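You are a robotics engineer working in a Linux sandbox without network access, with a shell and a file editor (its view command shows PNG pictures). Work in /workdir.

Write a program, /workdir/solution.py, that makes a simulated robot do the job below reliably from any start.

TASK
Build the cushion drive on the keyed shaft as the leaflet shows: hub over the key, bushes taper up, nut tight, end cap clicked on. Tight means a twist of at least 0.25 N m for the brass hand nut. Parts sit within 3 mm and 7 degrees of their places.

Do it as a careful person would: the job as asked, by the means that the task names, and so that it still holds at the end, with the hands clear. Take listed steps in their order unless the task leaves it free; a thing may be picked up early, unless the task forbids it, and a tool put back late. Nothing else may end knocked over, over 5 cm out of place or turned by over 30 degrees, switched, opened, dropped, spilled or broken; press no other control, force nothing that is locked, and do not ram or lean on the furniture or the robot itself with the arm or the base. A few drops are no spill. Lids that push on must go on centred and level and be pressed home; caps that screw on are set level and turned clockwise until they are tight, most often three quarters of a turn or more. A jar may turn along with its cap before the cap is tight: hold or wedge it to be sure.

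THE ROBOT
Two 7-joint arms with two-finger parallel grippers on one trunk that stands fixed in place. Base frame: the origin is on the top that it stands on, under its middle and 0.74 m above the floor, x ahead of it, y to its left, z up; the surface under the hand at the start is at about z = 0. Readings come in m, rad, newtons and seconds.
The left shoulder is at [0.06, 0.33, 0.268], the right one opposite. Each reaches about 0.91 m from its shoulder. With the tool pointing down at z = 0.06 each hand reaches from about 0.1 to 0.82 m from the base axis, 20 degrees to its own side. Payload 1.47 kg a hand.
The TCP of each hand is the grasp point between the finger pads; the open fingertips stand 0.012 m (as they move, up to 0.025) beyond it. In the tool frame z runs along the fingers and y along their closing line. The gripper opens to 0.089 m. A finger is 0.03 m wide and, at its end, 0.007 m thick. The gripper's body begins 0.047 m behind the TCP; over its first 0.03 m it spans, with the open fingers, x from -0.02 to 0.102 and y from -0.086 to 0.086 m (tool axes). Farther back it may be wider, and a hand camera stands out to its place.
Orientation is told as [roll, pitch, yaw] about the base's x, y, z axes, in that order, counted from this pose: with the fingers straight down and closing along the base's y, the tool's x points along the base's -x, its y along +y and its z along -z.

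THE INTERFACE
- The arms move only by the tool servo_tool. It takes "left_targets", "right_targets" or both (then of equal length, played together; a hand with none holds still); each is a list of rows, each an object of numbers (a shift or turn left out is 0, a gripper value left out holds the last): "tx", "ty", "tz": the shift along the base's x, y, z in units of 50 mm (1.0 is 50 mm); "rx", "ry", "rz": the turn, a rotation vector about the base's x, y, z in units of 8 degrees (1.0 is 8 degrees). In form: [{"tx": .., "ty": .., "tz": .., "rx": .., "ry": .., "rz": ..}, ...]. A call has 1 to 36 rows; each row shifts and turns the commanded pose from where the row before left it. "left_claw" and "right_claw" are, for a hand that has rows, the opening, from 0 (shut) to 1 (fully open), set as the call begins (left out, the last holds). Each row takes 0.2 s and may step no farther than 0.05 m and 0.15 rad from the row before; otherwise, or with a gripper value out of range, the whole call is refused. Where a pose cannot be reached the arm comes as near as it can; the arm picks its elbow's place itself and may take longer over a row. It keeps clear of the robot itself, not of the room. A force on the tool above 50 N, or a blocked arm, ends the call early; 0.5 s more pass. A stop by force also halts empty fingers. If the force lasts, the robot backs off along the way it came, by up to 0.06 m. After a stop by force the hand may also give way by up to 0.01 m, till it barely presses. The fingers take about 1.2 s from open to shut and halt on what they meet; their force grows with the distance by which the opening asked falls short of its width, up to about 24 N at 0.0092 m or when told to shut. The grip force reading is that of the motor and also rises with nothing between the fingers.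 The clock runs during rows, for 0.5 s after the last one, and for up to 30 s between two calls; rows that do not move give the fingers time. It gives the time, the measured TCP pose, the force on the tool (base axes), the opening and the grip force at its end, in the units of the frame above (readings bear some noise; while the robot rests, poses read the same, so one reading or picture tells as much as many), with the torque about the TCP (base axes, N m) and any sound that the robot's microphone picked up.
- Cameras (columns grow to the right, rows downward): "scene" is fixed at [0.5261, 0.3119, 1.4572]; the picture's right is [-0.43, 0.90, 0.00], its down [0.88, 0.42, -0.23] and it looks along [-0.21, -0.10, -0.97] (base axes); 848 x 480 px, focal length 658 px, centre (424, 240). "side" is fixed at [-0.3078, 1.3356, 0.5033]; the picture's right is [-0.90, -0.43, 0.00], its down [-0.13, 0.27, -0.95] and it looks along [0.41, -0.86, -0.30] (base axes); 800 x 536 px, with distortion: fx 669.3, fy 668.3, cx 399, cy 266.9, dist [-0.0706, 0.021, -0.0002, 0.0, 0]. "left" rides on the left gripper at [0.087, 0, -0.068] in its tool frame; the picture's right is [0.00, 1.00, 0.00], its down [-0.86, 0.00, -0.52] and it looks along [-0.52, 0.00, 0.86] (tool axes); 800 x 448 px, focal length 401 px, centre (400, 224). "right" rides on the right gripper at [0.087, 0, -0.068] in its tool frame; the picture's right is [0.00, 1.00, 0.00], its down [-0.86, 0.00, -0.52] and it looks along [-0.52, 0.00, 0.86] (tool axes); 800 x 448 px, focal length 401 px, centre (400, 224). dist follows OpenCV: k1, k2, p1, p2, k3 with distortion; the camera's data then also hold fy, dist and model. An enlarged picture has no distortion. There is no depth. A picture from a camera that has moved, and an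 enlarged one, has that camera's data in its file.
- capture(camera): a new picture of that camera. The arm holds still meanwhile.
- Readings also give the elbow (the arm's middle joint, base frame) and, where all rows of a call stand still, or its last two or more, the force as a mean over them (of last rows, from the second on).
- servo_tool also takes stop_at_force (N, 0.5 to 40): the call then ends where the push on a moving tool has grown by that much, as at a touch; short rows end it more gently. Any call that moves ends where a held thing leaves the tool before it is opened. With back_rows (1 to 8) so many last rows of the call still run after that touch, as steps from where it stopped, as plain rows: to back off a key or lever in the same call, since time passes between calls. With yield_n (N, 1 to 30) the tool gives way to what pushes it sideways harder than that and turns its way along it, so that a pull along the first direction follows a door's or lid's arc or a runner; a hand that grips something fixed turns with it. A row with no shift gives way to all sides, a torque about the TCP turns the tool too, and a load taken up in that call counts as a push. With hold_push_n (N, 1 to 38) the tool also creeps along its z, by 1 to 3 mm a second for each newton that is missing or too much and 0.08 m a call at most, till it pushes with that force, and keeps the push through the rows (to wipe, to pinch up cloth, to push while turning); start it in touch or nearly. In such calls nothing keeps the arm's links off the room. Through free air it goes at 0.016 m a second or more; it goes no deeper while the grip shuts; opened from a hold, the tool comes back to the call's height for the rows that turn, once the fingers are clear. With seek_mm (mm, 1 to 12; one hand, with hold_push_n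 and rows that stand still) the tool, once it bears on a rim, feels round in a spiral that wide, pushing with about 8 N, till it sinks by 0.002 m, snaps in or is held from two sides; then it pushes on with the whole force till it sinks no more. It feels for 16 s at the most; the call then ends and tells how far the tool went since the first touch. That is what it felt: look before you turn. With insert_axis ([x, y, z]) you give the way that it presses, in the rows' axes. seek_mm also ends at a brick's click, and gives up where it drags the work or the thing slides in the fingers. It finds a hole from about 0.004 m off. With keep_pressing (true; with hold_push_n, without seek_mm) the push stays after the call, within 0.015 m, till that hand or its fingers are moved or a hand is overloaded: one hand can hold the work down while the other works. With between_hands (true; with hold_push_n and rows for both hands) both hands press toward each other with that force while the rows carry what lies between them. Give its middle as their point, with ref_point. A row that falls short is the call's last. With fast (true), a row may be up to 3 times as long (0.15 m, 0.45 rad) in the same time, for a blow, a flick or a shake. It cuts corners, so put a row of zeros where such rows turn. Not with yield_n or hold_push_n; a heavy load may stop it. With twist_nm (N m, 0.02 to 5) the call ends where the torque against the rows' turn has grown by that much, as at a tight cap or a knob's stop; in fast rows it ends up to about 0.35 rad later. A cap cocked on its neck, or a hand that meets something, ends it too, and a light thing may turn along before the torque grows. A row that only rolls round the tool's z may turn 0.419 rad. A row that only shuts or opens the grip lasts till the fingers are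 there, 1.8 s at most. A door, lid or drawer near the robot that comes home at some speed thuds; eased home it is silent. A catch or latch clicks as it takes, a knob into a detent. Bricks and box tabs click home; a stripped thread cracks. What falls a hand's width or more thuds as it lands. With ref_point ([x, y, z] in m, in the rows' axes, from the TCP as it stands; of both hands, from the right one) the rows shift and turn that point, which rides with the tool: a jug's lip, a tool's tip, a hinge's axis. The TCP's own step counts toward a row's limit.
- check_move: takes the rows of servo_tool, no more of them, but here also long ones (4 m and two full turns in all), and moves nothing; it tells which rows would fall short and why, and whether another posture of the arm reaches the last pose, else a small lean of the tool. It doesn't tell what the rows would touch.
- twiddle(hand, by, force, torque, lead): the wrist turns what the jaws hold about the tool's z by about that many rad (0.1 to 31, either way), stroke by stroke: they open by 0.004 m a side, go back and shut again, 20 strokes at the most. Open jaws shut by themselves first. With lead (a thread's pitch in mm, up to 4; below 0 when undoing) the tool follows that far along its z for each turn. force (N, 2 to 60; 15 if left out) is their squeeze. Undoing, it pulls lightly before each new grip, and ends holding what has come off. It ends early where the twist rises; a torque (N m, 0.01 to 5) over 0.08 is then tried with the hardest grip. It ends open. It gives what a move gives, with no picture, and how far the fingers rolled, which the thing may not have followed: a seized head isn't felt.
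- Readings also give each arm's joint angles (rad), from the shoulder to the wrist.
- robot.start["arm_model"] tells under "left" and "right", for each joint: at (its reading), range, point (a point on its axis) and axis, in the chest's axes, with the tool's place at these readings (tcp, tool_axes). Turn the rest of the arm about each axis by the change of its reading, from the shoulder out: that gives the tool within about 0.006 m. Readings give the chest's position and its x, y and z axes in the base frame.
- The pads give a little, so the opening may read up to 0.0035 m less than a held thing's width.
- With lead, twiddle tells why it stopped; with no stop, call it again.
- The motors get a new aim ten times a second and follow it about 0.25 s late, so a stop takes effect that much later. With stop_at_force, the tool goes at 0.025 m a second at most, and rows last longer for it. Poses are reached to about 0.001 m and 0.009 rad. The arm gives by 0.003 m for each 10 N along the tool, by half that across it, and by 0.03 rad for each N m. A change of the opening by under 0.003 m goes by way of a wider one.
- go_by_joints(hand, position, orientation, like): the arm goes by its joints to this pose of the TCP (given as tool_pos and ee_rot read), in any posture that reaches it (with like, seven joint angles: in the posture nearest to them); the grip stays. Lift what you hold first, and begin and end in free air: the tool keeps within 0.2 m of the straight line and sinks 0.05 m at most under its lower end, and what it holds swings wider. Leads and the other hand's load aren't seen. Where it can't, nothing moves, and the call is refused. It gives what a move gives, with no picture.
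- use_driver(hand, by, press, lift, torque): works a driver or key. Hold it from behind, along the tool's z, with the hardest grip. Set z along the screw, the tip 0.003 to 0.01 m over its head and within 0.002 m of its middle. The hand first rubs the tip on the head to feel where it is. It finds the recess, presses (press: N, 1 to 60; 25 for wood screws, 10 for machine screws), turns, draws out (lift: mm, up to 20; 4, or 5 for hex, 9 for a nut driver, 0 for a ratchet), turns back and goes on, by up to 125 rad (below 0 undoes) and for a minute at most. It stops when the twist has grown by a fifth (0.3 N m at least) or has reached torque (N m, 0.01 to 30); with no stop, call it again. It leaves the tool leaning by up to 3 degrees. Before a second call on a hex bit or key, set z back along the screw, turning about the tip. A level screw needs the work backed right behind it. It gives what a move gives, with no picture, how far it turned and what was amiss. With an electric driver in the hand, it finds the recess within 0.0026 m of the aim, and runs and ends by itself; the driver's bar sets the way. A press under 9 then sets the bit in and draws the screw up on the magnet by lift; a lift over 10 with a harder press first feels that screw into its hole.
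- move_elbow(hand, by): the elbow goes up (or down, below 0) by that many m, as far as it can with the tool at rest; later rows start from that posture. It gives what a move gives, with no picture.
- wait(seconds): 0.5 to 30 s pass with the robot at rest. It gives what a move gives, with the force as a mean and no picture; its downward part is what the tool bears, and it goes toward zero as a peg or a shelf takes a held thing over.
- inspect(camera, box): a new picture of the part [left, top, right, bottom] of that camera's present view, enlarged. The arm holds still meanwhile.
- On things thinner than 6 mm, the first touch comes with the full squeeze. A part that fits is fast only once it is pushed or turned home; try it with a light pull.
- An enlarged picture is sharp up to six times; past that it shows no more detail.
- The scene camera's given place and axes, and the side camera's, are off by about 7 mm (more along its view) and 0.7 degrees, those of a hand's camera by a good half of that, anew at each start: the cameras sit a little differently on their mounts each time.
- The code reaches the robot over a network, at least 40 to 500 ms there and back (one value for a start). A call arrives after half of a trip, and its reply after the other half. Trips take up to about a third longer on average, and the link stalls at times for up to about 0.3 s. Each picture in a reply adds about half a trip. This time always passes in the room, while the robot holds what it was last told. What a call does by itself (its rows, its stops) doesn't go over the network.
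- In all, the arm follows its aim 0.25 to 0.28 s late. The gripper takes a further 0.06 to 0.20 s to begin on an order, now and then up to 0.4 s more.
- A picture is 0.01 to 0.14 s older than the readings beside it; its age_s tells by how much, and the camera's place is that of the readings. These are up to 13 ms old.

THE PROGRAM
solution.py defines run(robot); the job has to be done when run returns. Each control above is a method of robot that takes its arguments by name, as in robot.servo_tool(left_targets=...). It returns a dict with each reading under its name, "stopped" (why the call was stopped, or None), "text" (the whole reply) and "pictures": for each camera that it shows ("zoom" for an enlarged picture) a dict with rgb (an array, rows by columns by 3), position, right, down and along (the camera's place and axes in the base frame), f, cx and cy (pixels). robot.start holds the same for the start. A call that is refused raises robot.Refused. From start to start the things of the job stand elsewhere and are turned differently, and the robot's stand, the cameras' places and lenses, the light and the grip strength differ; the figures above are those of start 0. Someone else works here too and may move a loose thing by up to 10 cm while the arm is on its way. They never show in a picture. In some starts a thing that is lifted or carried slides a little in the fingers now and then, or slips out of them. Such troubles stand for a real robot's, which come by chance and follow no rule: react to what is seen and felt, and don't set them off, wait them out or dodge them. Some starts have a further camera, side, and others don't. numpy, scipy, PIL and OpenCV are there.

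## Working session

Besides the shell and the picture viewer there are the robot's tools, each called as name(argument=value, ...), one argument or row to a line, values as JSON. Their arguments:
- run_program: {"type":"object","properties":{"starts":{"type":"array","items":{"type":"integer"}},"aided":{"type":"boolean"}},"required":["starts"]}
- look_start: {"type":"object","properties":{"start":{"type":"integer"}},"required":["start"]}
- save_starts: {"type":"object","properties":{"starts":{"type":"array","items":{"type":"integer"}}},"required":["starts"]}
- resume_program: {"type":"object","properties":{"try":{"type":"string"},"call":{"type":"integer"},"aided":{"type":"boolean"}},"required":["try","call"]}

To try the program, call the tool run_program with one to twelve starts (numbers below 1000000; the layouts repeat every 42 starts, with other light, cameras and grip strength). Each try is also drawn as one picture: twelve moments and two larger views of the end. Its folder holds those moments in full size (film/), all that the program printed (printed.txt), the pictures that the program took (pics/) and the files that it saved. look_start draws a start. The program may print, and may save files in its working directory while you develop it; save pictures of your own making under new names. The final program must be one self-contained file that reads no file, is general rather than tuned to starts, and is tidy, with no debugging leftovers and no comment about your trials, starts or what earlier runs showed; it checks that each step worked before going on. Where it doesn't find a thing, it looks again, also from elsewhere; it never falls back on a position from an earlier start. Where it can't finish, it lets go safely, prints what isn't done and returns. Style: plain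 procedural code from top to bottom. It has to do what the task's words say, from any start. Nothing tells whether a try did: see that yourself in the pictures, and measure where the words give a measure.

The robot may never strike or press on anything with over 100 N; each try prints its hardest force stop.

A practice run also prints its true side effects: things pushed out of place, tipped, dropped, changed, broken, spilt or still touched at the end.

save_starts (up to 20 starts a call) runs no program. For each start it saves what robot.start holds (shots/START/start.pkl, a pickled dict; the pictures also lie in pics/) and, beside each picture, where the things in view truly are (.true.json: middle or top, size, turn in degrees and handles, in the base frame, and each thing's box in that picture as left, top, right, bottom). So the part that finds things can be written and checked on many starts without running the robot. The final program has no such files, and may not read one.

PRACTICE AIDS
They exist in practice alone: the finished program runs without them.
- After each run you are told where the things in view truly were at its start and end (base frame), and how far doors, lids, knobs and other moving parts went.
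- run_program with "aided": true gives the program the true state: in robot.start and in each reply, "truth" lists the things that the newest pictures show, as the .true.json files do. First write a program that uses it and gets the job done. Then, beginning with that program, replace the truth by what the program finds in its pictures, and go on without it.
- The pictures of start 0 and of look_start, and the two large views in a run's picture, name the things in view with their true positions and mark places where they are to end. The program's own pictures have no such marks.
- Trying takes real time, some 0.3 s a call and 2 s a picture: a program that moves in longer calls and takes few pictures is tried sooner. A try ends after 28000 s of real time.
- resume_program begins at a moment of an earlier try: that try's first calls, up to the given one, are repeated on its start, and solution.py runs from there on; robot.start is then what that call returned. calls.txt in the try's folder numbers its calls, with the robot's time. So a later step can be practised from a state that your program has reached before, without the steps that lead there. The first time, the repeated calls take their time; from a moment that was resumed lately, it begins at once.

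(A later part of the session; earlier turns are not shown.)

```bash
cd /workdir/dev; cat src/50_plan.py src/60_job.py
```

```text
# ---------------------------------------------------------------- planning

# The face by which a part is held: its radius and its lowest and highest point, in mm.
FACE = {"hub": (17, 33, 46), "pin": (6, 12, 34.3), "bush": (11, 1, 17), "sleeve": (21, 26, 37),
        "pulley": (26.9, 23.5, 32), "washer": (26, 0.5, 7.5), "spacer": (15.9, 2, 16.5), "nut": (19.6, 4.2, 16.4),
        "cap": (9.5, 1, 13.5)}
# The turn after which a part fits its place again; parts not named fit at any turn.
PERIOD = {"hub": 360, "pulley": 60}
YAWS = np.arange(0, 360, 15)
YAW_TURNS = turn(np.radians(YAWS)[:, None] * UP)
STEEPEST = np.radians(62)
# The arms keep their hands this far from the axes of their stands.
STAND_ROOM = 0.086
# A squat part that has to be turned over is let go this far over the bench, to make room for the fingers.
DROP = 0.005
SIGHT_LINE = np.linspace(CAMERA, [0.025, 0, -0.005], 12)


def nearer_hand(point):
    return "left" if point[1] > 0 else "right"


def grip_width(part):
    return HEIGHT[part["kind"]] if part.get("endwise") else 2 * FACE[part["kind"]][0] * MM


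def holds_of(kind):
    """For each pitch of the tool against a part: the tool's axes, its places in the part's frame and their costs."""
    if kind not in STATE["holds"]:
        radius, low, high = np.array(FACE[kind]) * MM
        line = np.linspace(low, high, 50)[:, None] * UP
        tip, fingers = tip_reach(2 * radius), hand_points(2 * radius + 0.003)
        fingers = fingers[(fingers[:, 1] >= 0) & (fingers[:, 2] > -0.07)]
        tips = grid(0.024, 0.0015, [[0.55, 0, 0], UP]) + UP * (low + high) / 2
        STATE["holds"][kind] = []
        for pitch in np.radians(np.arange(-180, 180, 10)):
            axes = tool_axes(0, pitch)
            local, places = (line - tips[:, None]) @ axes, tips - axes[:, 2] * tip
            touch = (abs(local[..., 0]) < 0.014) & (local[..., 2] < -0.0005) & (local[..., 2] > -0.03)
            length = touch.mean(1) * (high - low)
            enough = min(0.014, high - low)
            fits = length > 0.3 * enough
            fits[fits] = distance_to(make_thing(kind, [0, 0, 0]), fingers @ axes.T + places[fits, None]).min(1) > 0.0011
            costs = 4 * np.maximum(1 - length / enough, 0) ** 2 + length / 0.1 + abs(tips[:, 0]) / 0.02
            STATE["holds"][kind].append((axes, places[fits], costs[fits]))
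    return STATE["holds"][kind]


def squared_up(part):
    """A round part with its frame turned so that y lies level."""
    axis = part["R"][:, 2]
    if part["kind"] in PERIOD:
        return part
    if abs(axis[2]) > 0.9999:
        axis = part["p"] - SHOULDER[nearer_hand(part["p"])]
    return {**part, "R": turn(UP * heading(axis)) @ turn([0, tilt_of(part), 0])}


def likely_holds(part, seat, coaxial):
    """A few holds at each pitch that keep the fingers off the ground at both ends: (least cost, cost, place, axes)."""
    holds, pad = [], corners(*finger_boxes(grip_width(part))[0])
    for axes, places, costs in holds_of(part["kind"]):
        pads, leans, room = pad @ axes.T + places[:, None], [], 1.0
        for thing in (part, seat):
            ups = thing["R"][2] @ YAW_TURNS
            up = ups[(ups @ axes[:, 2]).argmin()]
            leans.append(np.arccos(np.clip(-up @ axes[:, 2], -1, 1)))
            lowest = (EDGES[part["kind"]][:, :3] @ up).min()
            under = np.clip(thing["p"][2] + lowest - floor_at(middle(thing), STATE["things"]), 0, DROP)
            room = np.minimum(room, (pads @ up).min(1) - lowest + under)
        fits = (room > 0.0012) & ((abs(places[:, 0]) < 1e-4) & (axes[2, 2] < -0.999) | (not coaxial))
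        if max(leans) < STEEPEST and fits.any():
            costs = np.where(fits, costs + np.maximum(1 - room / 0.004, 0), np.inf)
            choices = {(costs + places @ (axes[:, 2] * shallow)).argmin()
                       for shallow in (0, 130, [400, 0, 0], [1500, 0, 0], 500 * UP)}
            holds += [(costs[i] + sum(leans), costs[i], places[i], axes) for i in choices]
    return sorted(holds, key=lambda hold: hold[0])


def end_holds(part):
    """Holds across the two ends of a lying part, deep ones and shallow ones, in the same form."""
    holds, line = [], np.array(OUTLINE[part["kind"]]) * MM
    face = min(line[abs(line[:, 1] - end) < 0.5 * MM, 0].max() for end in (0, HEIGHT[part["kind"]]))
    for extra, depth in ((0, min(RADIUS[part["kind"]] - 0.004, 0.008)), (1.5, 0.001), (3, 0.003 - face)):
        for aside in np.arange(-0.012, 0.013, 0.003):
            for yaw in np.radians([90, 82, 98, -90, -82, -98]):
                axes = tool_axes(heading(part["R"][:, 2]) + yaw)
                place = middle(part) + axes @ [aside, 0, depth - tip_reach(grip_width(part))]
                cost = abs(aside) / 0.02 + 3 * abs(np.cos(yaw)) + extra
                holds.append((cost, cost, (place - part["p"]) @ part["R"], part["R"].T @ axes))
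    return sorted(holds, key=lambda hold: hold[0])


def rate_poses(parts, hold, widths, things, wanted):
    """The tool's poses round parts for one hold, with a cost that is endless where the hand doesn't fit."""
    frames = np.vstack([part["R"] @ YAW_TURNS for part in parts])
    places = frames @ hold[0] + np.repeat([part["p"] for part in parts], len(YAWS), 0)
    axes = frames @ hold[1]
    lean = np.arccos(np.clip(-axes[:, 2, 2], -1, 1))
    gaps = np.where((lean < STEEPEST) & (abs(axes[:, 2, 1]) < 0.1), 1.0, 0.0)
    opened = hand_points(widths[-1])
    for foot in SHOULDER.values():
        if np.linalg.norm(parts[0]["p"] - foot) < 0.25:
            away = np.linalg.norm((opened @ axes.transpose(0, 2, 1) + places[:, None] - foot)[..., :2], axis=2)
            gaps *= away.min(1) > STAND_ROOM
    for points, back in ((finger_points(widths[-1]), 0), (hand_points(*widths), 0), (opened, 0.03)):
        fits = gaps > 0.001
        if fits.any():
            gaps[fits] = np.minimum(gaps[fits], clearance(points - UP * back, places[fits], axes[fits], things))
    hidden = clearance(SIGHT_LINE, places, axes, known("shaft")) < 0.012
    return places, axes, np.where(gaps > 0.001, lean + hidden + 2 * np.maximum(1 - gaps / wanted, 0) ** 2, np.inf)


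def rate_reach(hand, places, axes, costs, banned):
    """Add how hard the poses are for an arm to reach; gives the wrist's angles too."""
    costs, wrist = costs.copy(), np.zeros(len(costs))
    for bad_hand, (place, bad_axes) in banned:
        if bad_hand == hand:
            costs[(np.linalg.norm(places - place, axis=1) < 0.03) & (np.sum(axes * bad_axes, (1, 2)) > 2.9)] = np.inf
    reach = np.linalg.norm((places - 0.27 * axes[:, :, 2] - SHOULDER[hand])[:, :2], axis=1)
    fits = np.isfinite(costs) & (reach > 0.13) & (reach < 0.68)
    costs[~fits] = np.inf
    if fits.any():
        places, axes, reach = places[fits], axes[fits], reach[fits]
        joints, room = inverse(hand, places, axes)
        points, pole = forward(hand, joints)[2], known("pole")[0]
        links = np.vstack([np.linspace(points[:, 3], points[:, 4], 10), [points[:, 5]]])
        from_pole = np.linalg.norm(((links - pole["p"]) @ pole["R"])[..., :2], axis=2).min(0)
        links = np.vstack([links, np.linspace(points[:, 5], points[:, 6], 6)[:4]])
        swept = np.vstack([links, links[-5:] - 0.07 * axes[:, :, 2]])
        from_things = np.min([swept[..., 2]] + [distance_to(thing, swept) for thing in STATE["things"]
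                                                if thing["kind"] not in ("stand", "post", "pole")], axis=(0, 1))
        links = np.vstack([links, np.linspace(points[:, 5], places, 6), [places + axes @ CAMERA / 2]])
        from_other = np.linalg.norm((links - SHOULDER[OTHER[hand]])[..., :2], axis=2).min(0)
        clear = (from_pole > 0.11) & (from_other > 0.21) & (from_things > 0.065) & (room > 0.02)
        costs[fits] += (np.where(clear, 0, np.inf)
                        + 0.04 / np.maximum(room, 0.02) + 0.3 * abs(joints[:, 4]) + abs(reach - 0.3) / 2
                        + 10 * np.maximum(0.2 - reach, 0) + 4 * np.maximum(reach - 0.5, 0)
                        + 10 * np.maximum(0.26 - from_other, 0))
        wrist[fits] = joints[:, 6]
    return costs, wrist


def plan_transfer(part, seats, banned=(), coaxial=False):
    """Choose hand, pose and opening for taking a part to one of the seats; None where there is no way."""
    width, others, part = grip_width(part), all_but(part), squared_up(part)
    matched = np.tile((YAWS[:, None] - YAWS) % PERIOD.get(part["kind"], 15) == 0, len(seats))
    openings = [(0, [width, width + 0.014]), (0.6, [width, width + 0.007]), (0.8, np.linspace(width, OPEN, 7))]
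    best = {"cost": np.inf}
    for least, hold_cost, *hold in end_holds(part) if part.get("endwise") else likely_holds(part, seats[0], coaxial):
        if 1.3 * least + 0.4 > best["cost"]:
            break
        puts, put_costs = None, {}
        for extra, widths in openings:
            if least + extra + 0.4 > best["cost"]:
                break
            picks = rate_poses([part], hold, widths, others, 0.007)
            for hand in SHOULDER:
                pick_cost, pick_wrist = rate_reach(hand, *picks, banned)
                if hold_cost + extra + pick_cost.min() >= best["cost"]:
                    continue
                puts = puts or rate_poses(seats, hold, [width, width + 0.006], others, 0.004)
                put_cost, put_wrist = put_costs[hand] = put_costs.get(hand) or rate_reach(hand, *puts, banned)
                costs = np.where(matched, pick_cost[:, None] + put_cost, np.inf) + hold_cost + extra
                costs += 0.15 * abs(pick_wrist[:, None] - put_wrist) + 0.3 * STATE["parked"][hand]
                i, j = np.unravel_index(costs.argmin(), costs.shape)
                if costs[i, j] < best["cost"]:
                    best = {"cost": costs[i, j], "hand": hand, "opening": widths[-1], "seats": seats,
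                            "pick": (picks[0][i], picks[1][i])}
    return best if "hand" in best else None


def plan_put(hand, part, seats, banned):
    """The best seat for the part in a hand and the tool's pose there; None where there is none."""
    (place, axes), width, frame = tool_pose(hand), grip_width(part), part["R"]
    if part["kind"] not in PERIOD and not part.get("endwise"):
        frame = frame @ turn(UP * (heading(axes[:, 1] @ frame) + np.pi / 2))
    hold = (place - part["p"]) @ frame, frame.T @ axes
    nearly = [{**seat, "p": seat["p"] + UP * 0.002} for seat in seats]
    puts = rate_poses(nearly, hold, [width, width + 0.006], all_but(part), 0.004)
    costs, wrist = rate_reach(hand, *puts, banned)
    costs += np.where(np.tile(YAWS % PERIOD.get(part["kind"], 15), len(seats)), np.inf, 0)
    best = (costs + 0.15 * abs(wrist - reading(hand, "joint angles")[6])).argmin()
    return (seats[best // len(YAWS)], (puts[0][best], puts[1][best])) if np.isfinite(costs[best]) else None


def resting_places(part, tilt):
    """Roomy places on the bench, within easy reach of one arm or both, for setting a part down at a tilt."""
    spots = grid(0.52, 0.02) + [0.3, 0, 0]
    spots = spots[abs(spots[:, 0] - 0.32) < 0.17]
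    room = np.min([distance_to(thing, spots + UP * 0.01) for thing in all_but(part)], axis=0)
    worth = np.minimum(room, 0.09) - 0.03 * np.linalg.norm(spots - part["p"], axis=1)
    awkward = [np.maximum(abs(np.linalg.norm(spots - foot, axis=1) - 0.39) - 0.08, 0) for foot in SHOULDER.values()]
    drop = DROP * (part["kind"] != "pin" and abs(tilt - tilt_of(part)) > 0.5)
    yaws = np.radians(np.arange(0, 360, 45 if 0 < tilt < np.pi or part["kind"] == "hub" else 360))
    return [{**resting(part["kind"], spots[best], tilt, yaw, drop), "drop": drop} for yaw in yaws
            for best in {(worth - penalty).argmax() for penalty in (*awkward, sum(awkward))}]


def landed(place):
    return {**place, "p": place["p"] - UP * place.get("drop", 0)}


def resting_tilts(kind):
    """Upright, lying and upside down."""
    return 0, np.radians(97 if kind == "pin" else 90), np.pi


def plan_onward(part, banned=(), stages=1):
    """A plan to the drive; with more stages, else to set the part down upright, or else lying."""
    plan = plan_transfer(part, seats_for(part["kind"]), banned, part["kind"] == "nut")
    for tilt in resting_tilts(part["kind"])[:stages - 1]:
        plan = plan or plan_transfer(part, resting_places(part, tilt), banned)
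    return plan


def plan_by_bench(part, stages, banned):
    """A plan to set a part down at one of the places from which it is easiest to take onward."""
    places = resting_places(part, resting_tilts(part["kind"])[stages - 1])
    if not plan_transfer(part, places, banned):
        return None
    things, STATE["things"] = STATE["things"], all_but(part)
    plans = [plan_onward(landed(place), banned, stages) for place in places]
    STATE["things"], costs = things, np.array([plan["cost"] if plan else np.inf for plan in plans])
    plan = None
    for limit in (costs.min() + 0.8, np.inf):
        good = [place for place, cost in zip(places, costs) if cost < limit]
        plan = plan or (plan_transfer(part, good, banned) if good else None)
    return plan


# ---------------------------------------------------------------- surveying

COUNT = {"pulley": 1, "hub": 1, "washer": 1, "sleeve": 1, "cap": 1, "nut": 1, "spacer": 1, "bush": 6, "pin": 6}
# Camera places for seeing the whole bench: bearing from the shoulder, distance, height and pitch.
SURVEY = [(100, 0.40, 0.38, -10), (55, 0.50, 0.40, -20), (30, 0.38, 0.37, 0), (20, 0.52, 0.42, -25),
          (-20, 0.52, 0.42, -25), (-50, 0.40, 0.38, -10), (-85, 0.34, 0.38, 0)]
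# Camera places round a point, wide and close: side, pitch and distance.
ROUND_ABOUT = [(100, 0, 0.29), (0, -10, 0.31), (-100, 0, 0.29)]
CLOSE_BY = [(90, 0, 0.24), (-90, 0, 0.24)]
PLATE_YAWS = np.radians(np.arange(-90, 90, 6))


def known(kind, seated=None):
    return [thing for thing in STATE["things"]
            if thing["kind"] == kind and seated in (None, thing.get("seated", False))]


def all_but(part):
    return [thing for thing in STATE["things"] if thing is not part]


def seats_for(kind):
    """The free places of the drive for a kind of part."""
    shaft = known("shaft")[0]
    spots, yaw = [shaft["p"]], heading(shaft["R"][:, 0]) * (kind == "hub")
    if kind == "pin":
        spots = [hub["p"] + hub["R"] @ spot for hub in known("hub", True) for spot in level(HOLE_ANGLES) * HOLE_CIRCLE]
    elif kind == "bush":
        spots = [pin["p"] for pin in known("pin", True)]
    elif kind == "pulley":
        bearings = np.array([heading(bush["p"] - shaft["p"]) for bush in known("bush", True)])
        yaw = np.angle(np.exp(6j * (bearings - HOLE_ANGLES[0])).sum()) / 6
    return [{**make_thing(kind, spot * [1, 1, 0] + UP * SEAT[kind], turn(UP * yaw)), "seated": True} for spot in spots
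            if all(np.linalg.norm((spot - part["p"])[:2]) > 0.015 for part in known(kind, True))]


def survey(hand):
    """Pictures of an arm's half of the bench, each time from somewhat other places."""
    views, offset = [], [0, 12, -10][STATE["surveys"].count(hand) % 3]
    STATE["surveys"].append(hand)
    for bearing, distance, height, pitch in SURVEY:
        bearing = OUTWARD[hand] * np.radians(bearing + offset)
        axes = tool_axes(bearing, np.radians(pitch))
        place = SHOULDER[hand] + UP * height - axes @ CAMERA
        if any(travel(hand, (place + level(bearing) * distance * share, axes)) for share in (1, 0.8, 0.6)):
            views.append(look(hand))
    return views


def look_at(hand, point, stations):
    """Pictures of a point from stations: side counted from the arm's bearing, pitch and distance."""
    views = []
    for side, pitch, distance in stations:
        axes = tool_axes(heading(point - SHOULDER[hand]) + np.radians(side), np.radians(pitch))
        if travel(hand, (point - axes @ (CAMERA + distance * unit(np.array([-0.37, 0, 0.93]))), axes)):
            views.append(look(hand))
    return views


def note_wall(shaft):
    """The plate lies square on the bench, and the room's wall stands behind it."""
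    wall = make_thing("wall", shaft["p"], turn(UP * wrap(heading(shaft["R"][:, 0]), np.pi)))
    STATE["things"] = [thing for thing in STATE["things"] if thing["kind"] != "wall"] + [wall]


def find_wall():
    """Before an arm swings out, look for the plate; if need be the hands tip back under their wrists for it."""
    for _ in range(3):
        found = [find_fixture([look(camera)], "shaft", PLATE_YAWS) for camera in STATE["mount"]]
        found = [shaft for shaft in found if shaft and shaft["merit"] > 0.15]
        if found:
            return note_wall(max(found, key=lambda shaft: shaft["merit"]))
        for hand in SHOULDER:
            place, axes = tool_pose(hand)
            tipped = turn([0, 0.2, 0]) @ axes
            move(hand, [(place + 0.27 * (tipped - axes)[:, 2], tipped)])


def find_shaft():
    """Survey the bench till the shaft is found; gives the pictures."""
    views = []
    for _ in range(3):
        views += survey("right") + survey("left")
        shaft = find_fixture(views, "shaft", PLATE_YAWS)
        if shaft:
            STATE["things"].append(shaft)
            note_wall(shaft)
            return views
    raise RuntimeError("the shaft was not found")


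def measure_camera(hand, views):
    """Measure a camera's mount on the shaft's plate; adds its pictures to the views and gives the shaft's pose."""
    shaft = known("shaft")[0]
    for side in (100, 60, 140):
        views += look_at(hand, shaft["p"] + UP * 0.017, [(-side, 0, 0.28), (100 - side, -20, 0.29), (side, 0, 0.28)])
        own = [view for view in views if view["hand"] == hand]
        measured = measure_mount(hand, views_of(own, shaft["p"], 12), shaft)
        if measured:
            return measured
    raise RuntimeError(f"the {hand} camera could not be measured on the plate")


def study_bench():
    """Find the fixtures, measure both cameras' mounts, then find the parts."""
    find_wall()
    views, shaft, square = find_shaft(), known("shaft")[0], heading(known("wall")[0]["R"][:, 0])
    others = [find_fixture(views, "rack", np.radians(np.arange(-90, 90, 3))),
              find_fixture(views, "leaflet", square + np.radians(np.arange(-30, 30, 3)), np.radians(30))]
    others = [thing for thing in others if thing]
    STATE["things"] += others
    left, right = measure_camera("left", views), measure_camera("right", views)
    shaft.update(left, p=(left["p"] + right["p"]) / 2)
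    shaft.update(face_the_key(views_of(views, shaft["p"], 6), shaft))
    for thing in others:
        thing.update(refine(views, thing, ON_BENCH, widths=(4, 3, 2, 1.5)))
    for kind, count in COUNT.items():
        STATE["things"] += best_parts(fit_on_bench(views, kind, count, STATE["things"]), STATE["things"])[:count]
    for hub in known("hub"):
        hub.update(face_the_key(views_of(views, hub["p"]), hub))


def misses(part):
    """How often a part was looked or reached for in vain at this place."""
    return sum(np.linalg.norm(middle(part) - place) < 0.008 for place in STATE["misses"])


def likeliest(parts):
    """The best of several sightings with its worth, which each miss at that place lessens."""
    return max([(part["merit"] * 0.8 ** misses(part), part) for part in parts], key=lambda pair: pair[0],
               default=(0.0, None))


def sightings_on_things(views, kind, near):
    """Poses of a part that has come to rest on the things near a place, or on its own seat."""
    things = STATE["things"]
    carriers = [thing for thing in things if thing["kind"] in ("shaft", "rack", *HOLES)
                and distance_to(thing, near * [1, 1, 0]) < 0.1 and tilt_of(thing) < 0.1]
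    parts = best_parts([pose for carrier in carriers for pose in fit_perched(views, kind, carrier, things)], things)
    if kind == STATE["step"] and any(carrier["kind"] == "shaft" for carrier in carriers):
        nearest = views_of(views, known("shaft")[0]["p"] + UP * 0.05, 3)
        parts += [fit_on_seat(nearest, seat, things) for seat in seats_for(kind)]
    return [part for part in parts if part["merit"] > 0.25]


def find_again(kind, near):
    """Look for a missing part: round the place where it was last, round the drive, then over the whole bench."""
    hand, things, views, parts = nearer_hand(near), STATE["things"], [], []
    for place, enough in ((near, 0.34), (known("shaft")[0]["p"], 0.3), (hand, 0.3), (OTHER[hand], 0.0)):
        close = not isinstance(place, str)
        taken = look_at(hand, place * [1, 1, 0] + UP * 0.02, ROUND_ABOUT) if close else survey(place)
        views += [search_view(view, kind, things) for view in taken]
        if not views:
            continue
        parts += best_parts(fit_on_bench(views, kind, COUNT[kind] - len(known(kind)), things), things)
        if close and likeliest(parts)[0] < 0.5:
            parts += sightings_on_things(views, kind, place)
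        worth, part = likeliest(parts)
        if worth > enough:
            things.append(face_the_key(views_of(views, part["p"]), part) if kind == "hub" else part)
            return


def lose(part):
    """A part is not where it was thought to be: forget it and look for it."""
    STATE["things"] = all_but(part)
    STATE["misses"].append(middle(part))
    find_again(part["kind"], part["p"])
```

```bash
cd /workdir/dev; cat src/70_handle.py
```

```text
# ---------------------------------------------------------------- handling

def aligned(tool, part, seat):
    """The tool's pose that brings the held part to a seat by the smallest turn."""
    rotation = Rotation.align_vectors(seat["R"][:, 2], part["R"][:, 2])[0].as_matrix()
    if part["kind"] in PERIOD:
        twist = heading(seat["R"][:, 0]) - heading(rotation @ part["R"][:, 0])
        rotation = turn(UP * wrap(twist, np.radians(PERIOD[part["kind"]]))) @ rotation
    return seat["p"] + rotation @ (tool[0] - part["p"]), rotation @ tool[1]


def holding(hand, part):
    return -0.005 < reading(hand, "width") - grip_width(part) < 0.002


def inspect_part(hand, part):
    """Measure a part from close by, and which way round it is; tells whether it is there."""
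    views, kind, blockers = [look(hand)], part["kind"], things_near(all_but(part), part["p"])
    standing, spot, others = abs(part["R"][2, 2]) > 0.999, middle(part) * [1, 1, 0], []
    if not standing:
        views = [search_view(views[0], kind, blockers)]
    seen = polish(views, sweep(views, part, grid(0.003, 0.0005), blockers), ON_BENCH, blockers)
    if standing or kind in SQUAT:
        others.append(fit_standing(views, kind, spot, all_but(part)))
    if kind in SQUAT and seen["merit"] < SQUAT_SURE:
        others.append(fit_fallen(views, kind, spot, all_but(part)))
    if not standing and kind not in EITHER_WAY:
        others.append(polish(views, sweep(views, flipped(part), grid(0.005, 0.0005), blockers), ON_BENCH, blockers))
    seen = max([seen, *others], key=lambda pose: pose["merit"] + 0.04 * (pose is seen))
    if seen["merit"] > 0.3:
        part.update(face_the_key(views, seen) if kind == "hub" else seen)
    return seen["merit"] > 0.3


def choose_plan(part, banned, aside=False):
    """A plan straight to the drive, or else to a place on the bench where the part is easier to take."""
    part["endwise"], tilts = False, resting_tilts(part["kind"])
    plan = None if aside else plan_onward(part, banned)
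    for stages, tilt in enumerate(tilts, 1):
        if aside:
            plan = plan or plan_transfer(part, resting_places(part, tilt), banned)
        else:
            plan = plan or plan_by_bench(part, stages, banned)
    if plan is None and abs(tilt_of(part) - tilts[1]) < 0.2:
        part["endwise"] = True
        plan = plan_transfer(part, resting_places(part, tilts[1]), banned)
    return plan


def in_the_way(part, banned):
    """A loose neighbour without which the part could be taken."""
    things = STATE["things"]
    loose = [thing for thing in things_near(all_but(part), part["p"], 0.2)
             if thing["kind"] in COUNT and not thing.get("seated")]
    for other in sorted(loose, key=lambda thing: np.linalg.norm(thing["p"] - part["p"])):
        STATE["things"] = all_but(other)
        plan, STATE["things"] = choose_plan(part, banned), things
        if plan:
            return other
    return None


def draw_out(part):
    """Where the fingers can't get round a part, draw it toward open room under the shut fingertips."""
    hand, others, ways = nearer_hand(part["p"]), all_but(part), 0.035 * level(np.radians(YAWS))
    way = ways[np.mean([np.min([distance_to(thing, middle(part) + ways * share) for thing in others], axis=0)
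                        for share in (0.5, 1)], axis=0).argmax()]
    skin = EDGES[part["kind"]][:, :3] @ part["R"].T + part["p"]
    tops = skin[skin[:, 2] > skin[:, 2].max() - 0.0007]
    tops = np.vstack([tops.mean(0), tops[::1 + len(tops) // 12]])
    places = np.repeat(tops + UP * tip_reach(0), len(YAWS), 0)
    axes = np.tile(YAW_TURNS @ DOWN, (len(tops), 1, 1))
    gaps = np.min([clearance(hand_points(0), places + way * share, axes, others) for share in (0, 0.5, 1)], axis=0)
    costs = abs(axes[:, :, 1] @ unit(way)) + np.linalg.norm(places - places[0], axis=1) / 0.02
    costs = rate_reach(hand, places, axes, np.where(gaps > 0.001, costs, np.inf), ())[0]
    place, axes = places[costs.argmin()], axes[costs.argmin()]
    if np.isfinite(costs.min()) and travel(hand, raised((place, axes), 0.07), 0):
        ease_to(hand, raised((place, axes), 0.004), 0.001)
        move(hand, [raised(STATE["aim"][hand], -0.007)], stop_at_force=3)
        if STATE["reading"]["stopped"]:
            move(hand, [(STATE["aim"][hand][0] + way, axes)], speed=0.02, hold_push_n=4)
        move(hand, [raised(STATE["aim"][hand], 0.07)], speed=0.1)


def approach(part, aside):
    """Plan, go over the part and measure it, till the plan stands; None where there is none for now."""
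    banned = []
    for _ in range(10):
        plan = choose_plan(part, banned, aside)
        if plan is None:
            other = not aside and in_the_way(part, banned)
            if other:
                return transfer(other, aside=True)
            if misses(part):
                draw_out(part)
            return lose(part)
        hand, pick, before = plan["hand"], plan["pick"], dict(part)
        if travel(hand, backed(pick, 0.07), plan["opening"]):
            if not inspect_part(hand, part) and not misses(part):
                return lose(part)
            plan["pick"] = aligned(pick, before, part)
            if np.linalg.norm(plan["pick"][0] - pick[0]) > 0.004 or np.sum(plan["pick"][1] * pick[1]) < 2.99:
                continue
            if within_reach(hand, plan["pick"]):
                return plan
        banned.append((hand, pick))
    return None


def grasp(plan, part):
    """Close the fingers on a part and lift it; tells whether they hold it."""
    hand, pick = plan["hand"], plan["pick"]
    move(hand, [backed(pick, 0.02)], speed=0.1)
    if ease_to(hand, pick, 0.001) or np.linalg.norm(reading(hand, "tool_pos") - pick[0]) < 0.004:
        set_fingers(hand, 0)
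        if holding(hand, part):
            place, axes = tool_pose(hand)
            across = axes[:, 1]
            if not part["endwise"]:
                part["R"] = turn(np.cross(across, part["R"][:, 2]) * (across @ part["R"][:, 2])) @ part["R"]
            part["p"] = part["p"] + across * ((place - middle(part)) @ across)
            STATE["held"][hand] = part
            rises = [seat["p"][2] + hover_over(seat) - part["p"][2] for seat in plan["seats"]
                     if np.linalg.norm((seat["p"] - part["p"])[:2]) < 0.008]
            lifted = raised(pick, max([0.012 * (plan["opening"] < OPEN), *rises]))
            move(hand, [lifted, backed(lifted, 0.04)], speed=0.1)
            return True
    set_fingers(hand, plan["opening"])
    move(hand, [backed(pick, 0.07)], speed=0.1)
    return False


def carry(hand, part, goal):
    """Carry the held part low and slowly to a pose of the tool; tells whether it got there."""
    (place, axes), things = tool_pose(hand), all_but(part)
    skin = (EDGES[part["kind"]][::3, :3] @ part["R"].T + part["p"] - place) @ axes
    points = np.vstack([hand_points(grip_width(part)), skin])
    lowest = max(0.04 - (points @ axes.T)[:, 2].min(), wrist_height(axes), wrist_height(goal[1]))
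    heights = np.arange(lowest, 0.36, 0.03)
    rising = [raised((place, axes), least=height) for height in heights]
    headroom = np.minimum.accumulate(clearance(points, *map(np.array, zip(*rising)), things))
    way = find_way(hand, goal, heights[headroom > min(headroom[0], 0) - 0.002], points, things, 0.015, detours=True)
    return bool(way) and move(hand, lowered([(place, axes), *way, goal], points, things, 0.018)[1:], speed=0.15)


def measure_held(view, part):
    """Measure how a part lies in the fingers; tells whether it lies about as it was taken."""
    axes, pivot, blockers = view["tool"][1], middle(part), known("shaft")
    still = refine([view], part, np.array([0.001, 0.0003, 0, 0, 0, 0.02]), blockers, axes, (4, 3, 2, 1.5, 1))
    # Seen end-on, a part shows neither its tilt nor its depth in the fingers.
    sideways = abs(unit(camera_of(view)[0] - pivot) @ part["R"][:, 2]) < 0.92
    slid = [{**part, "p": pivot + rotation @ (part["p"] - pivot), "R": rotation @ part["R"]}
            for rotation in turn(grid(0.52 * sideways, 0.087, [axes[:, 1]]))]
    slid += [] if part["kind"] in EITHER_WAY else [flipped(part)]
    slid = [sweep([view], pose, grid(0.009, 0.00075, axes.T[::2][:1 + sideways]), blockers) for pose in slid]
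    play = np.array([0.002, 0.0003, 0.002 * sideways, 0.003, 0.05 * sideways, 0.02])
    slid = [refine([view], pose, play, blockers, axes)
            for pose in sorted(slid, key=lambda pose: -np.nansum(match([view], pose, blockers)))[:3]]
    merits = [max(merit([view], still, blockers), 0.15)] + [merit([view], pose, blockers) - 0.06 for pose in slid]
    before = dict(part)
    part.update([still, *slid][np.argmax(merits)], merit=max(merits))
    return np.linalg.norm(part["p"] - before["p"]) < 0.004 and part["R"][:, 2] @ before["R"][:, 2] > 0.997


def follow_hub(views):
    """The hub has some play on the key: turn it, with its pins and bushes, as the pictures show."""
    group = [part for kind in ("hub", "pin", "bush") for part in known(kind, True)]
    centre, turns = group[0]["p"], turn(grid(0.12, 0.005, [UP]))
    total = np.zeros(len(turns))
    for view in views:
        for part in group:
            points, _, normals = visible_edges(view, part, things_near(all_but(part), centre, 0.1))
            if len(points):
                total += edge_strength(view, project(view, centre + (points - centre) @ turns.transpose(0, 2, 1)),
                                       normals).sum(1)
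    rotation = turns[total.argmax()]
    for part in group:
        part.update(p=centre + rotation @ (part["p"] - centre), R=rotation @ part["R"])


def measure_seat(view, held, seat):
    """Measure the hub under a pin, or the pin under a bush, once more; gives the seat anew."""
    if not seat.get("seated") or held["kind"] not in ("pin", "bush"):
        return seat
    follow_hub([view])
    under = min(known("hub" if held["kind"] == "pin" else "pin", True),
                key=lambda thing: np.linalg.norm(thing["p"] - seat["p"]))
    play = np.array([0.0002, 0.0002, 0, 0, 0, 0.03] if held["kind"] == "pin" else [0.0005, 0.0005, 0, 0, 0, 0])
    under.update(refine([view], under, play, things_near(all_but(under), held["p"]), widths=(3, 2, 1.5, 1)))
    return min(seats_for(held["kind"]), key=lambda other: np.linalg.norm(other["p"] - seat["p"]))


def entry_over(seat):
    """How far over its seat a part first has to fit."""
    return ENTRY[seat["kind"]] - seat["p"][2] if seat.get("seated") else 0.008


def hover_over(seat):
    """How far over its seat a part is carried."""
    on_shaft = seat.get("seated") and COUNT[seat["kind"]] == 1
    return HEIGHT["shaft"] + 0.012 - seat["p"][2] if on_shaft else entry_over(seat) + 0.018


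def lower(hand, part, height, force=8):
    """Lower the held part straight down till its foot is at a height or it bears."""
    move(hand, [raised(STATE["aim"][hand], height - part["p"][2])], stop_at_force=force)


def insert(hand, part, seat):
    """Lower the held part onto its seat, feeling for the way in where it bears; tells whether it is down."""
    place, axes = tool_pose(hand)
    ready = raised(aligned((place, axes), part, seat), entry_over(seat) + 0.0035)
    if hover_over(seat) > entry_over(seat) + 0.025:
        move(hand, [raised(ready, hover_over(seat) - entry_over(seat) - 0.01)], speed=0.05)
    ease_to(hand, ready, 0.0004, (part["p"] - place) @ axes)
    if not holding(hand, part) or part["p"][2] > seat["p"][2] + entry_over(seat) + 0.006:
        return False
    lower(hand, part, seat["p"][2] - 0.003)
    for spiral in (2, 4) if seat.get("seated") else ():
        if holding(hand, part) and part["p"][2] > seat["p"][2] + 0.003:
            move(hand, [STATE["aim"][hand]], hold_push_n=12, seek_mm=spiral, insert_axis=[0, 0, -1])
    return holding(hand, part) and part["p"][2] < seat["p"][2] + 0.003


def release(hand):
    """Open the fingers as far as there is room, and draw them off upward."""
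    part, (place, axes) = STATE["held"].pop(hand), tool_pose(hand)
    widths = grip_width(part) + np.array([0.006, 0.010, 0.014, 0.020])
    gaps = np.hstack([clearance(finger_points(width), place[None], axes[None], all_but(part)) for width in widths])
    move(hand, [(place, axes)], width=widths[gaps >= min(gaps[0] - 0.001, 0.005)][-1])
    move(hand, [raised(STATE["aim"][hand], 0.075)], speed=0.1)


def deliver(hand, part, seats):
    """Bring the held part to one of the seats and leave it there; tells whether that worked."""
    banned = []
    for _ in range(5):
        choice = holding(hand, part) and plan_put(hand, part, seats, banned)
        if not choice:
            break
        seat, put = choice
        if not carry(hand, part, raised(put, hover_over(seat))):
            banned.append((hand, put))
            continue
        view = look(hand)
        if not measure_held(view, part):
            continue
        seat = measure_seat(view, part, seat)
        if insert(hand, part, seat):
            release(hand)
            part.update(landed(seat), merit=0.4)
            return True
        if holding(hand, part):
            move(hand, [raised(put, hover_over(seat))], speed=0.05)
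    return False


def put_down(hand, part):
    """Free the hand of a part that can't be fitted now; tells whether it was set down at a known place."""
    if any(deliver(hand, part, resting_places(part, tilt)) for tilt in resting_tilts(part["kind"])):
        return True
    if holding(hand, part):
        lower(hand, part, 0.0, force=5)
    release(hand)
    return False


def check_seated(hand, part):
    """Look whether a part sits home; one that is caught higher up counts as loose, one that is gone is sought."""
    views = [look(hand)]
    if part["kind"] in ("pin", "bush"):
        follow_hub(views)
    seen = fit_on_seat(views, part, all_but(part))
    if seen["merit"] < 0.25 or not seen["seated"]:
        seen = fit_on_seat(views + look_at(hand, middle(part), CLOSE_BY), part, all_but(part))
    part.update(seen)
    if seen["merit"] < 0.2:
        lose(part)


def transfer(part, aside=False):
    """Make one attempt to bring a part to the drive, or to set it aside."""
    part["attempts"] = part.get("attempts", 0) + 1
    plan = approach(part, aside)
    if plan is None:
        return
    hand = plan["hand"]
    if not grasp(plan, part):
        lose(part)
    elif deliver(hand, part, plan["seats"]):
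        if part.get("seated"):
            check_seated(hand, part)
    elif not put_down(hand, part):
        lose(part)


# ---------------------------------------------------------------- the job

TIGHT, PITCH = 0.3, 1.5
# The height of the nut's foot when it is screwed down on the spacer.
NUT_DOWN = 0.099


def busy_hand():
    return "right" if STATE["parked"]["left"] else "left"


def next_part(kind):
    """The loose part to take next: awkward ones first, while there is room on the hub, then the nearest."""
    return min(known(kind, False), key=lambda part: (
        (part.get("attempts", 0) + misses(part)) // 2, tilt_of(part) < 0.1 and part["p"][2] < 0.02,
        np.linalg.norm(part["p"] - SHOULDER[nearer_hand(part["p"])]) > 0.17,
        np.linalg.norm(part["p"] - SHOULDER[busy_hand()])))


def fit_all(kind):
    """Bring all parts of a kind to their seats."""
    STATE["step"], searches = kind, 0
    for _ in range(2 * COUNT[kind] + 8):
        if known(kind, False):
            transfer(next_part(kind))
        elif len(known(kind)) < COUNT[kind] and searches < 3:
            searches += 1
            find_again(kind, known("shaft")[0]["p"] + level(2.1 * searches) * 0.12)
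    if len(known(kind, True)) < COUNT[kind]:
        raise RuntimeError(f"a {kind} could not be {'fitted' if known(kind, False) else 'found'}")


def measure_bushes():
    """Measure all bushes anew, so that the pulley's holes meet them; any that isn't home is fitted again."""
    views = look_at(busy_hand(), known("shaft")[0]["p"] + UP * 0.05, CLOSE_BY)
    follow_hub(views)
    for bush in known("bush", True):
        seen = fit_on_seat(views, bush, all_but(bush))
        if seen["merit"] > 0.25:
            bush.update(seen)
    fit_all("bush")


def over_shaft(hand, height, width):
    """The tool upright on the shaft's axis, its fingertips at a height."""
    place = known("shaft")[0]["p"] + UP * (height + tip_reach(width))
    return place, tool_axes(heading(place - SHOULDER[hand]))


def measure_height(hand, part):
    """Look from over the shaft how high a part sits on it."""
    if not travel(hand, over_shaft(hand, 0.16, 0.054), 0.054):
        raise RuntimeError("the shaft is out of reach")
    views = [look(hand)]
    part["p"] = known("shaft")[0]["p"] + UP * part["p"][2]
    part["p"] = sweep(views, part, grid(0.012, 0.0002, [UP]))["p"]
    return part["p"][2]


def try_twist(hand):
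    """Grip the nut and turn on in small steps; gives the twist that it bears with the hand at rest."""
    set_fingers(hand, 0)
    for _ in range(20):
        place, axes = STATE["aim"][hand]
        move(hand, [(place, turn(-UP * 0.008) @ axes)])
        twist = abs(reading(hand, "moment")[2])
        if twist > TIGHT:
            break
    set_fingers(hand, 0.054)
    return twist


def tighten_nut():
    """Screw the nut down till it is on the spacer and the wrist measures the twist."""
    hand, nut = busy_hand(), known("nut")[0]
    for _ in range(6):
        pose = over_shaft(hand, measure_height(hand, nut) + 0.005, grip_width(nut))
        if ease_to(hand, pose, 0.0006):
            stopped = call("twiddle", hand=hand, by=22, torque=TIGHT + 0.05, lead=PITCH)["stopped"]
            settle(hand, pose, exact=False)
            twist = try_twist(hand) if stopped else 0.0
            if twist > TIGHT and measure_height(hand, nut) < NUT_DOWN + 0.003:
                return twist
    raise RuntimeError("the nut did not come tight")


def press_cap():
    """Press on the cap with the shut fingers, unless it has snapped on already."""
    hand, cap = busy_hand(), known("cap")[0]
    for force in (10, 20, 30):
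        if not STATE["snapped"]:
            top = measure_height(hand, cap) + HEIGHT["cap"]
            set_fingers(hand, 0)
            move(hand, [over_shaft(hand, top - 0.015, 0)], stop_at_force=force)
            move(hand, [raised(STATE["aim"][hand], 0.03)], speed=0.05)
    if not STATE["snapped"]:
        raise RuntimeError("the cap was not heard to click")


def let_go():
    """Set down what is still held, and take both hands away."""
    for hand, part in list(STATE["held"].items()):
        put_down(hand, part)
    for hand in SHOULDER:
        if not STATE["parked"][hand] and not park(hand):
            move(hand, [raised(STATE["aim"][hand], least=0.3)])


def begin(robot):
    STATE.update(robot=robot, reading=robot.start, held={}, holds={}, misses=[], surveys=[], snapped=False,
                 step=None, parked={"left": False, "right": False}, barred={"left": [], "right": []})
    STATE["aim"] = {hand: tool_pose(hand) for hand in SHOULDER}
    STATE["things"] = [make_thing("stand", foot) for foot in SHOULDER.values()]
    STATE["things"] += [make_thing("post", [0, 0, 0]), make_thing("pole", [-0.012, 0, 0.11], turn([0, -0.22, 0]))]


def run(robot):
    begin(robot)
    left_to_do = list(SEAT)
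    try:
        study_bench()
        for kind in SEAT:
            if kind == "pulley":
                measure_bushes()
            fit_all(kind)
            if kind == "nut":
                print(f"The nut is tight: {tighten_nut():.2f} N m.")
            if kind == "cap":
                press_cap()
            left_to_do.remove(kind)
        print("The drive is built.")
    except Exception as trouble:
        print(f"Not done: {', '.join(left_to_do)}; {trouble}.")
    let_go()
```

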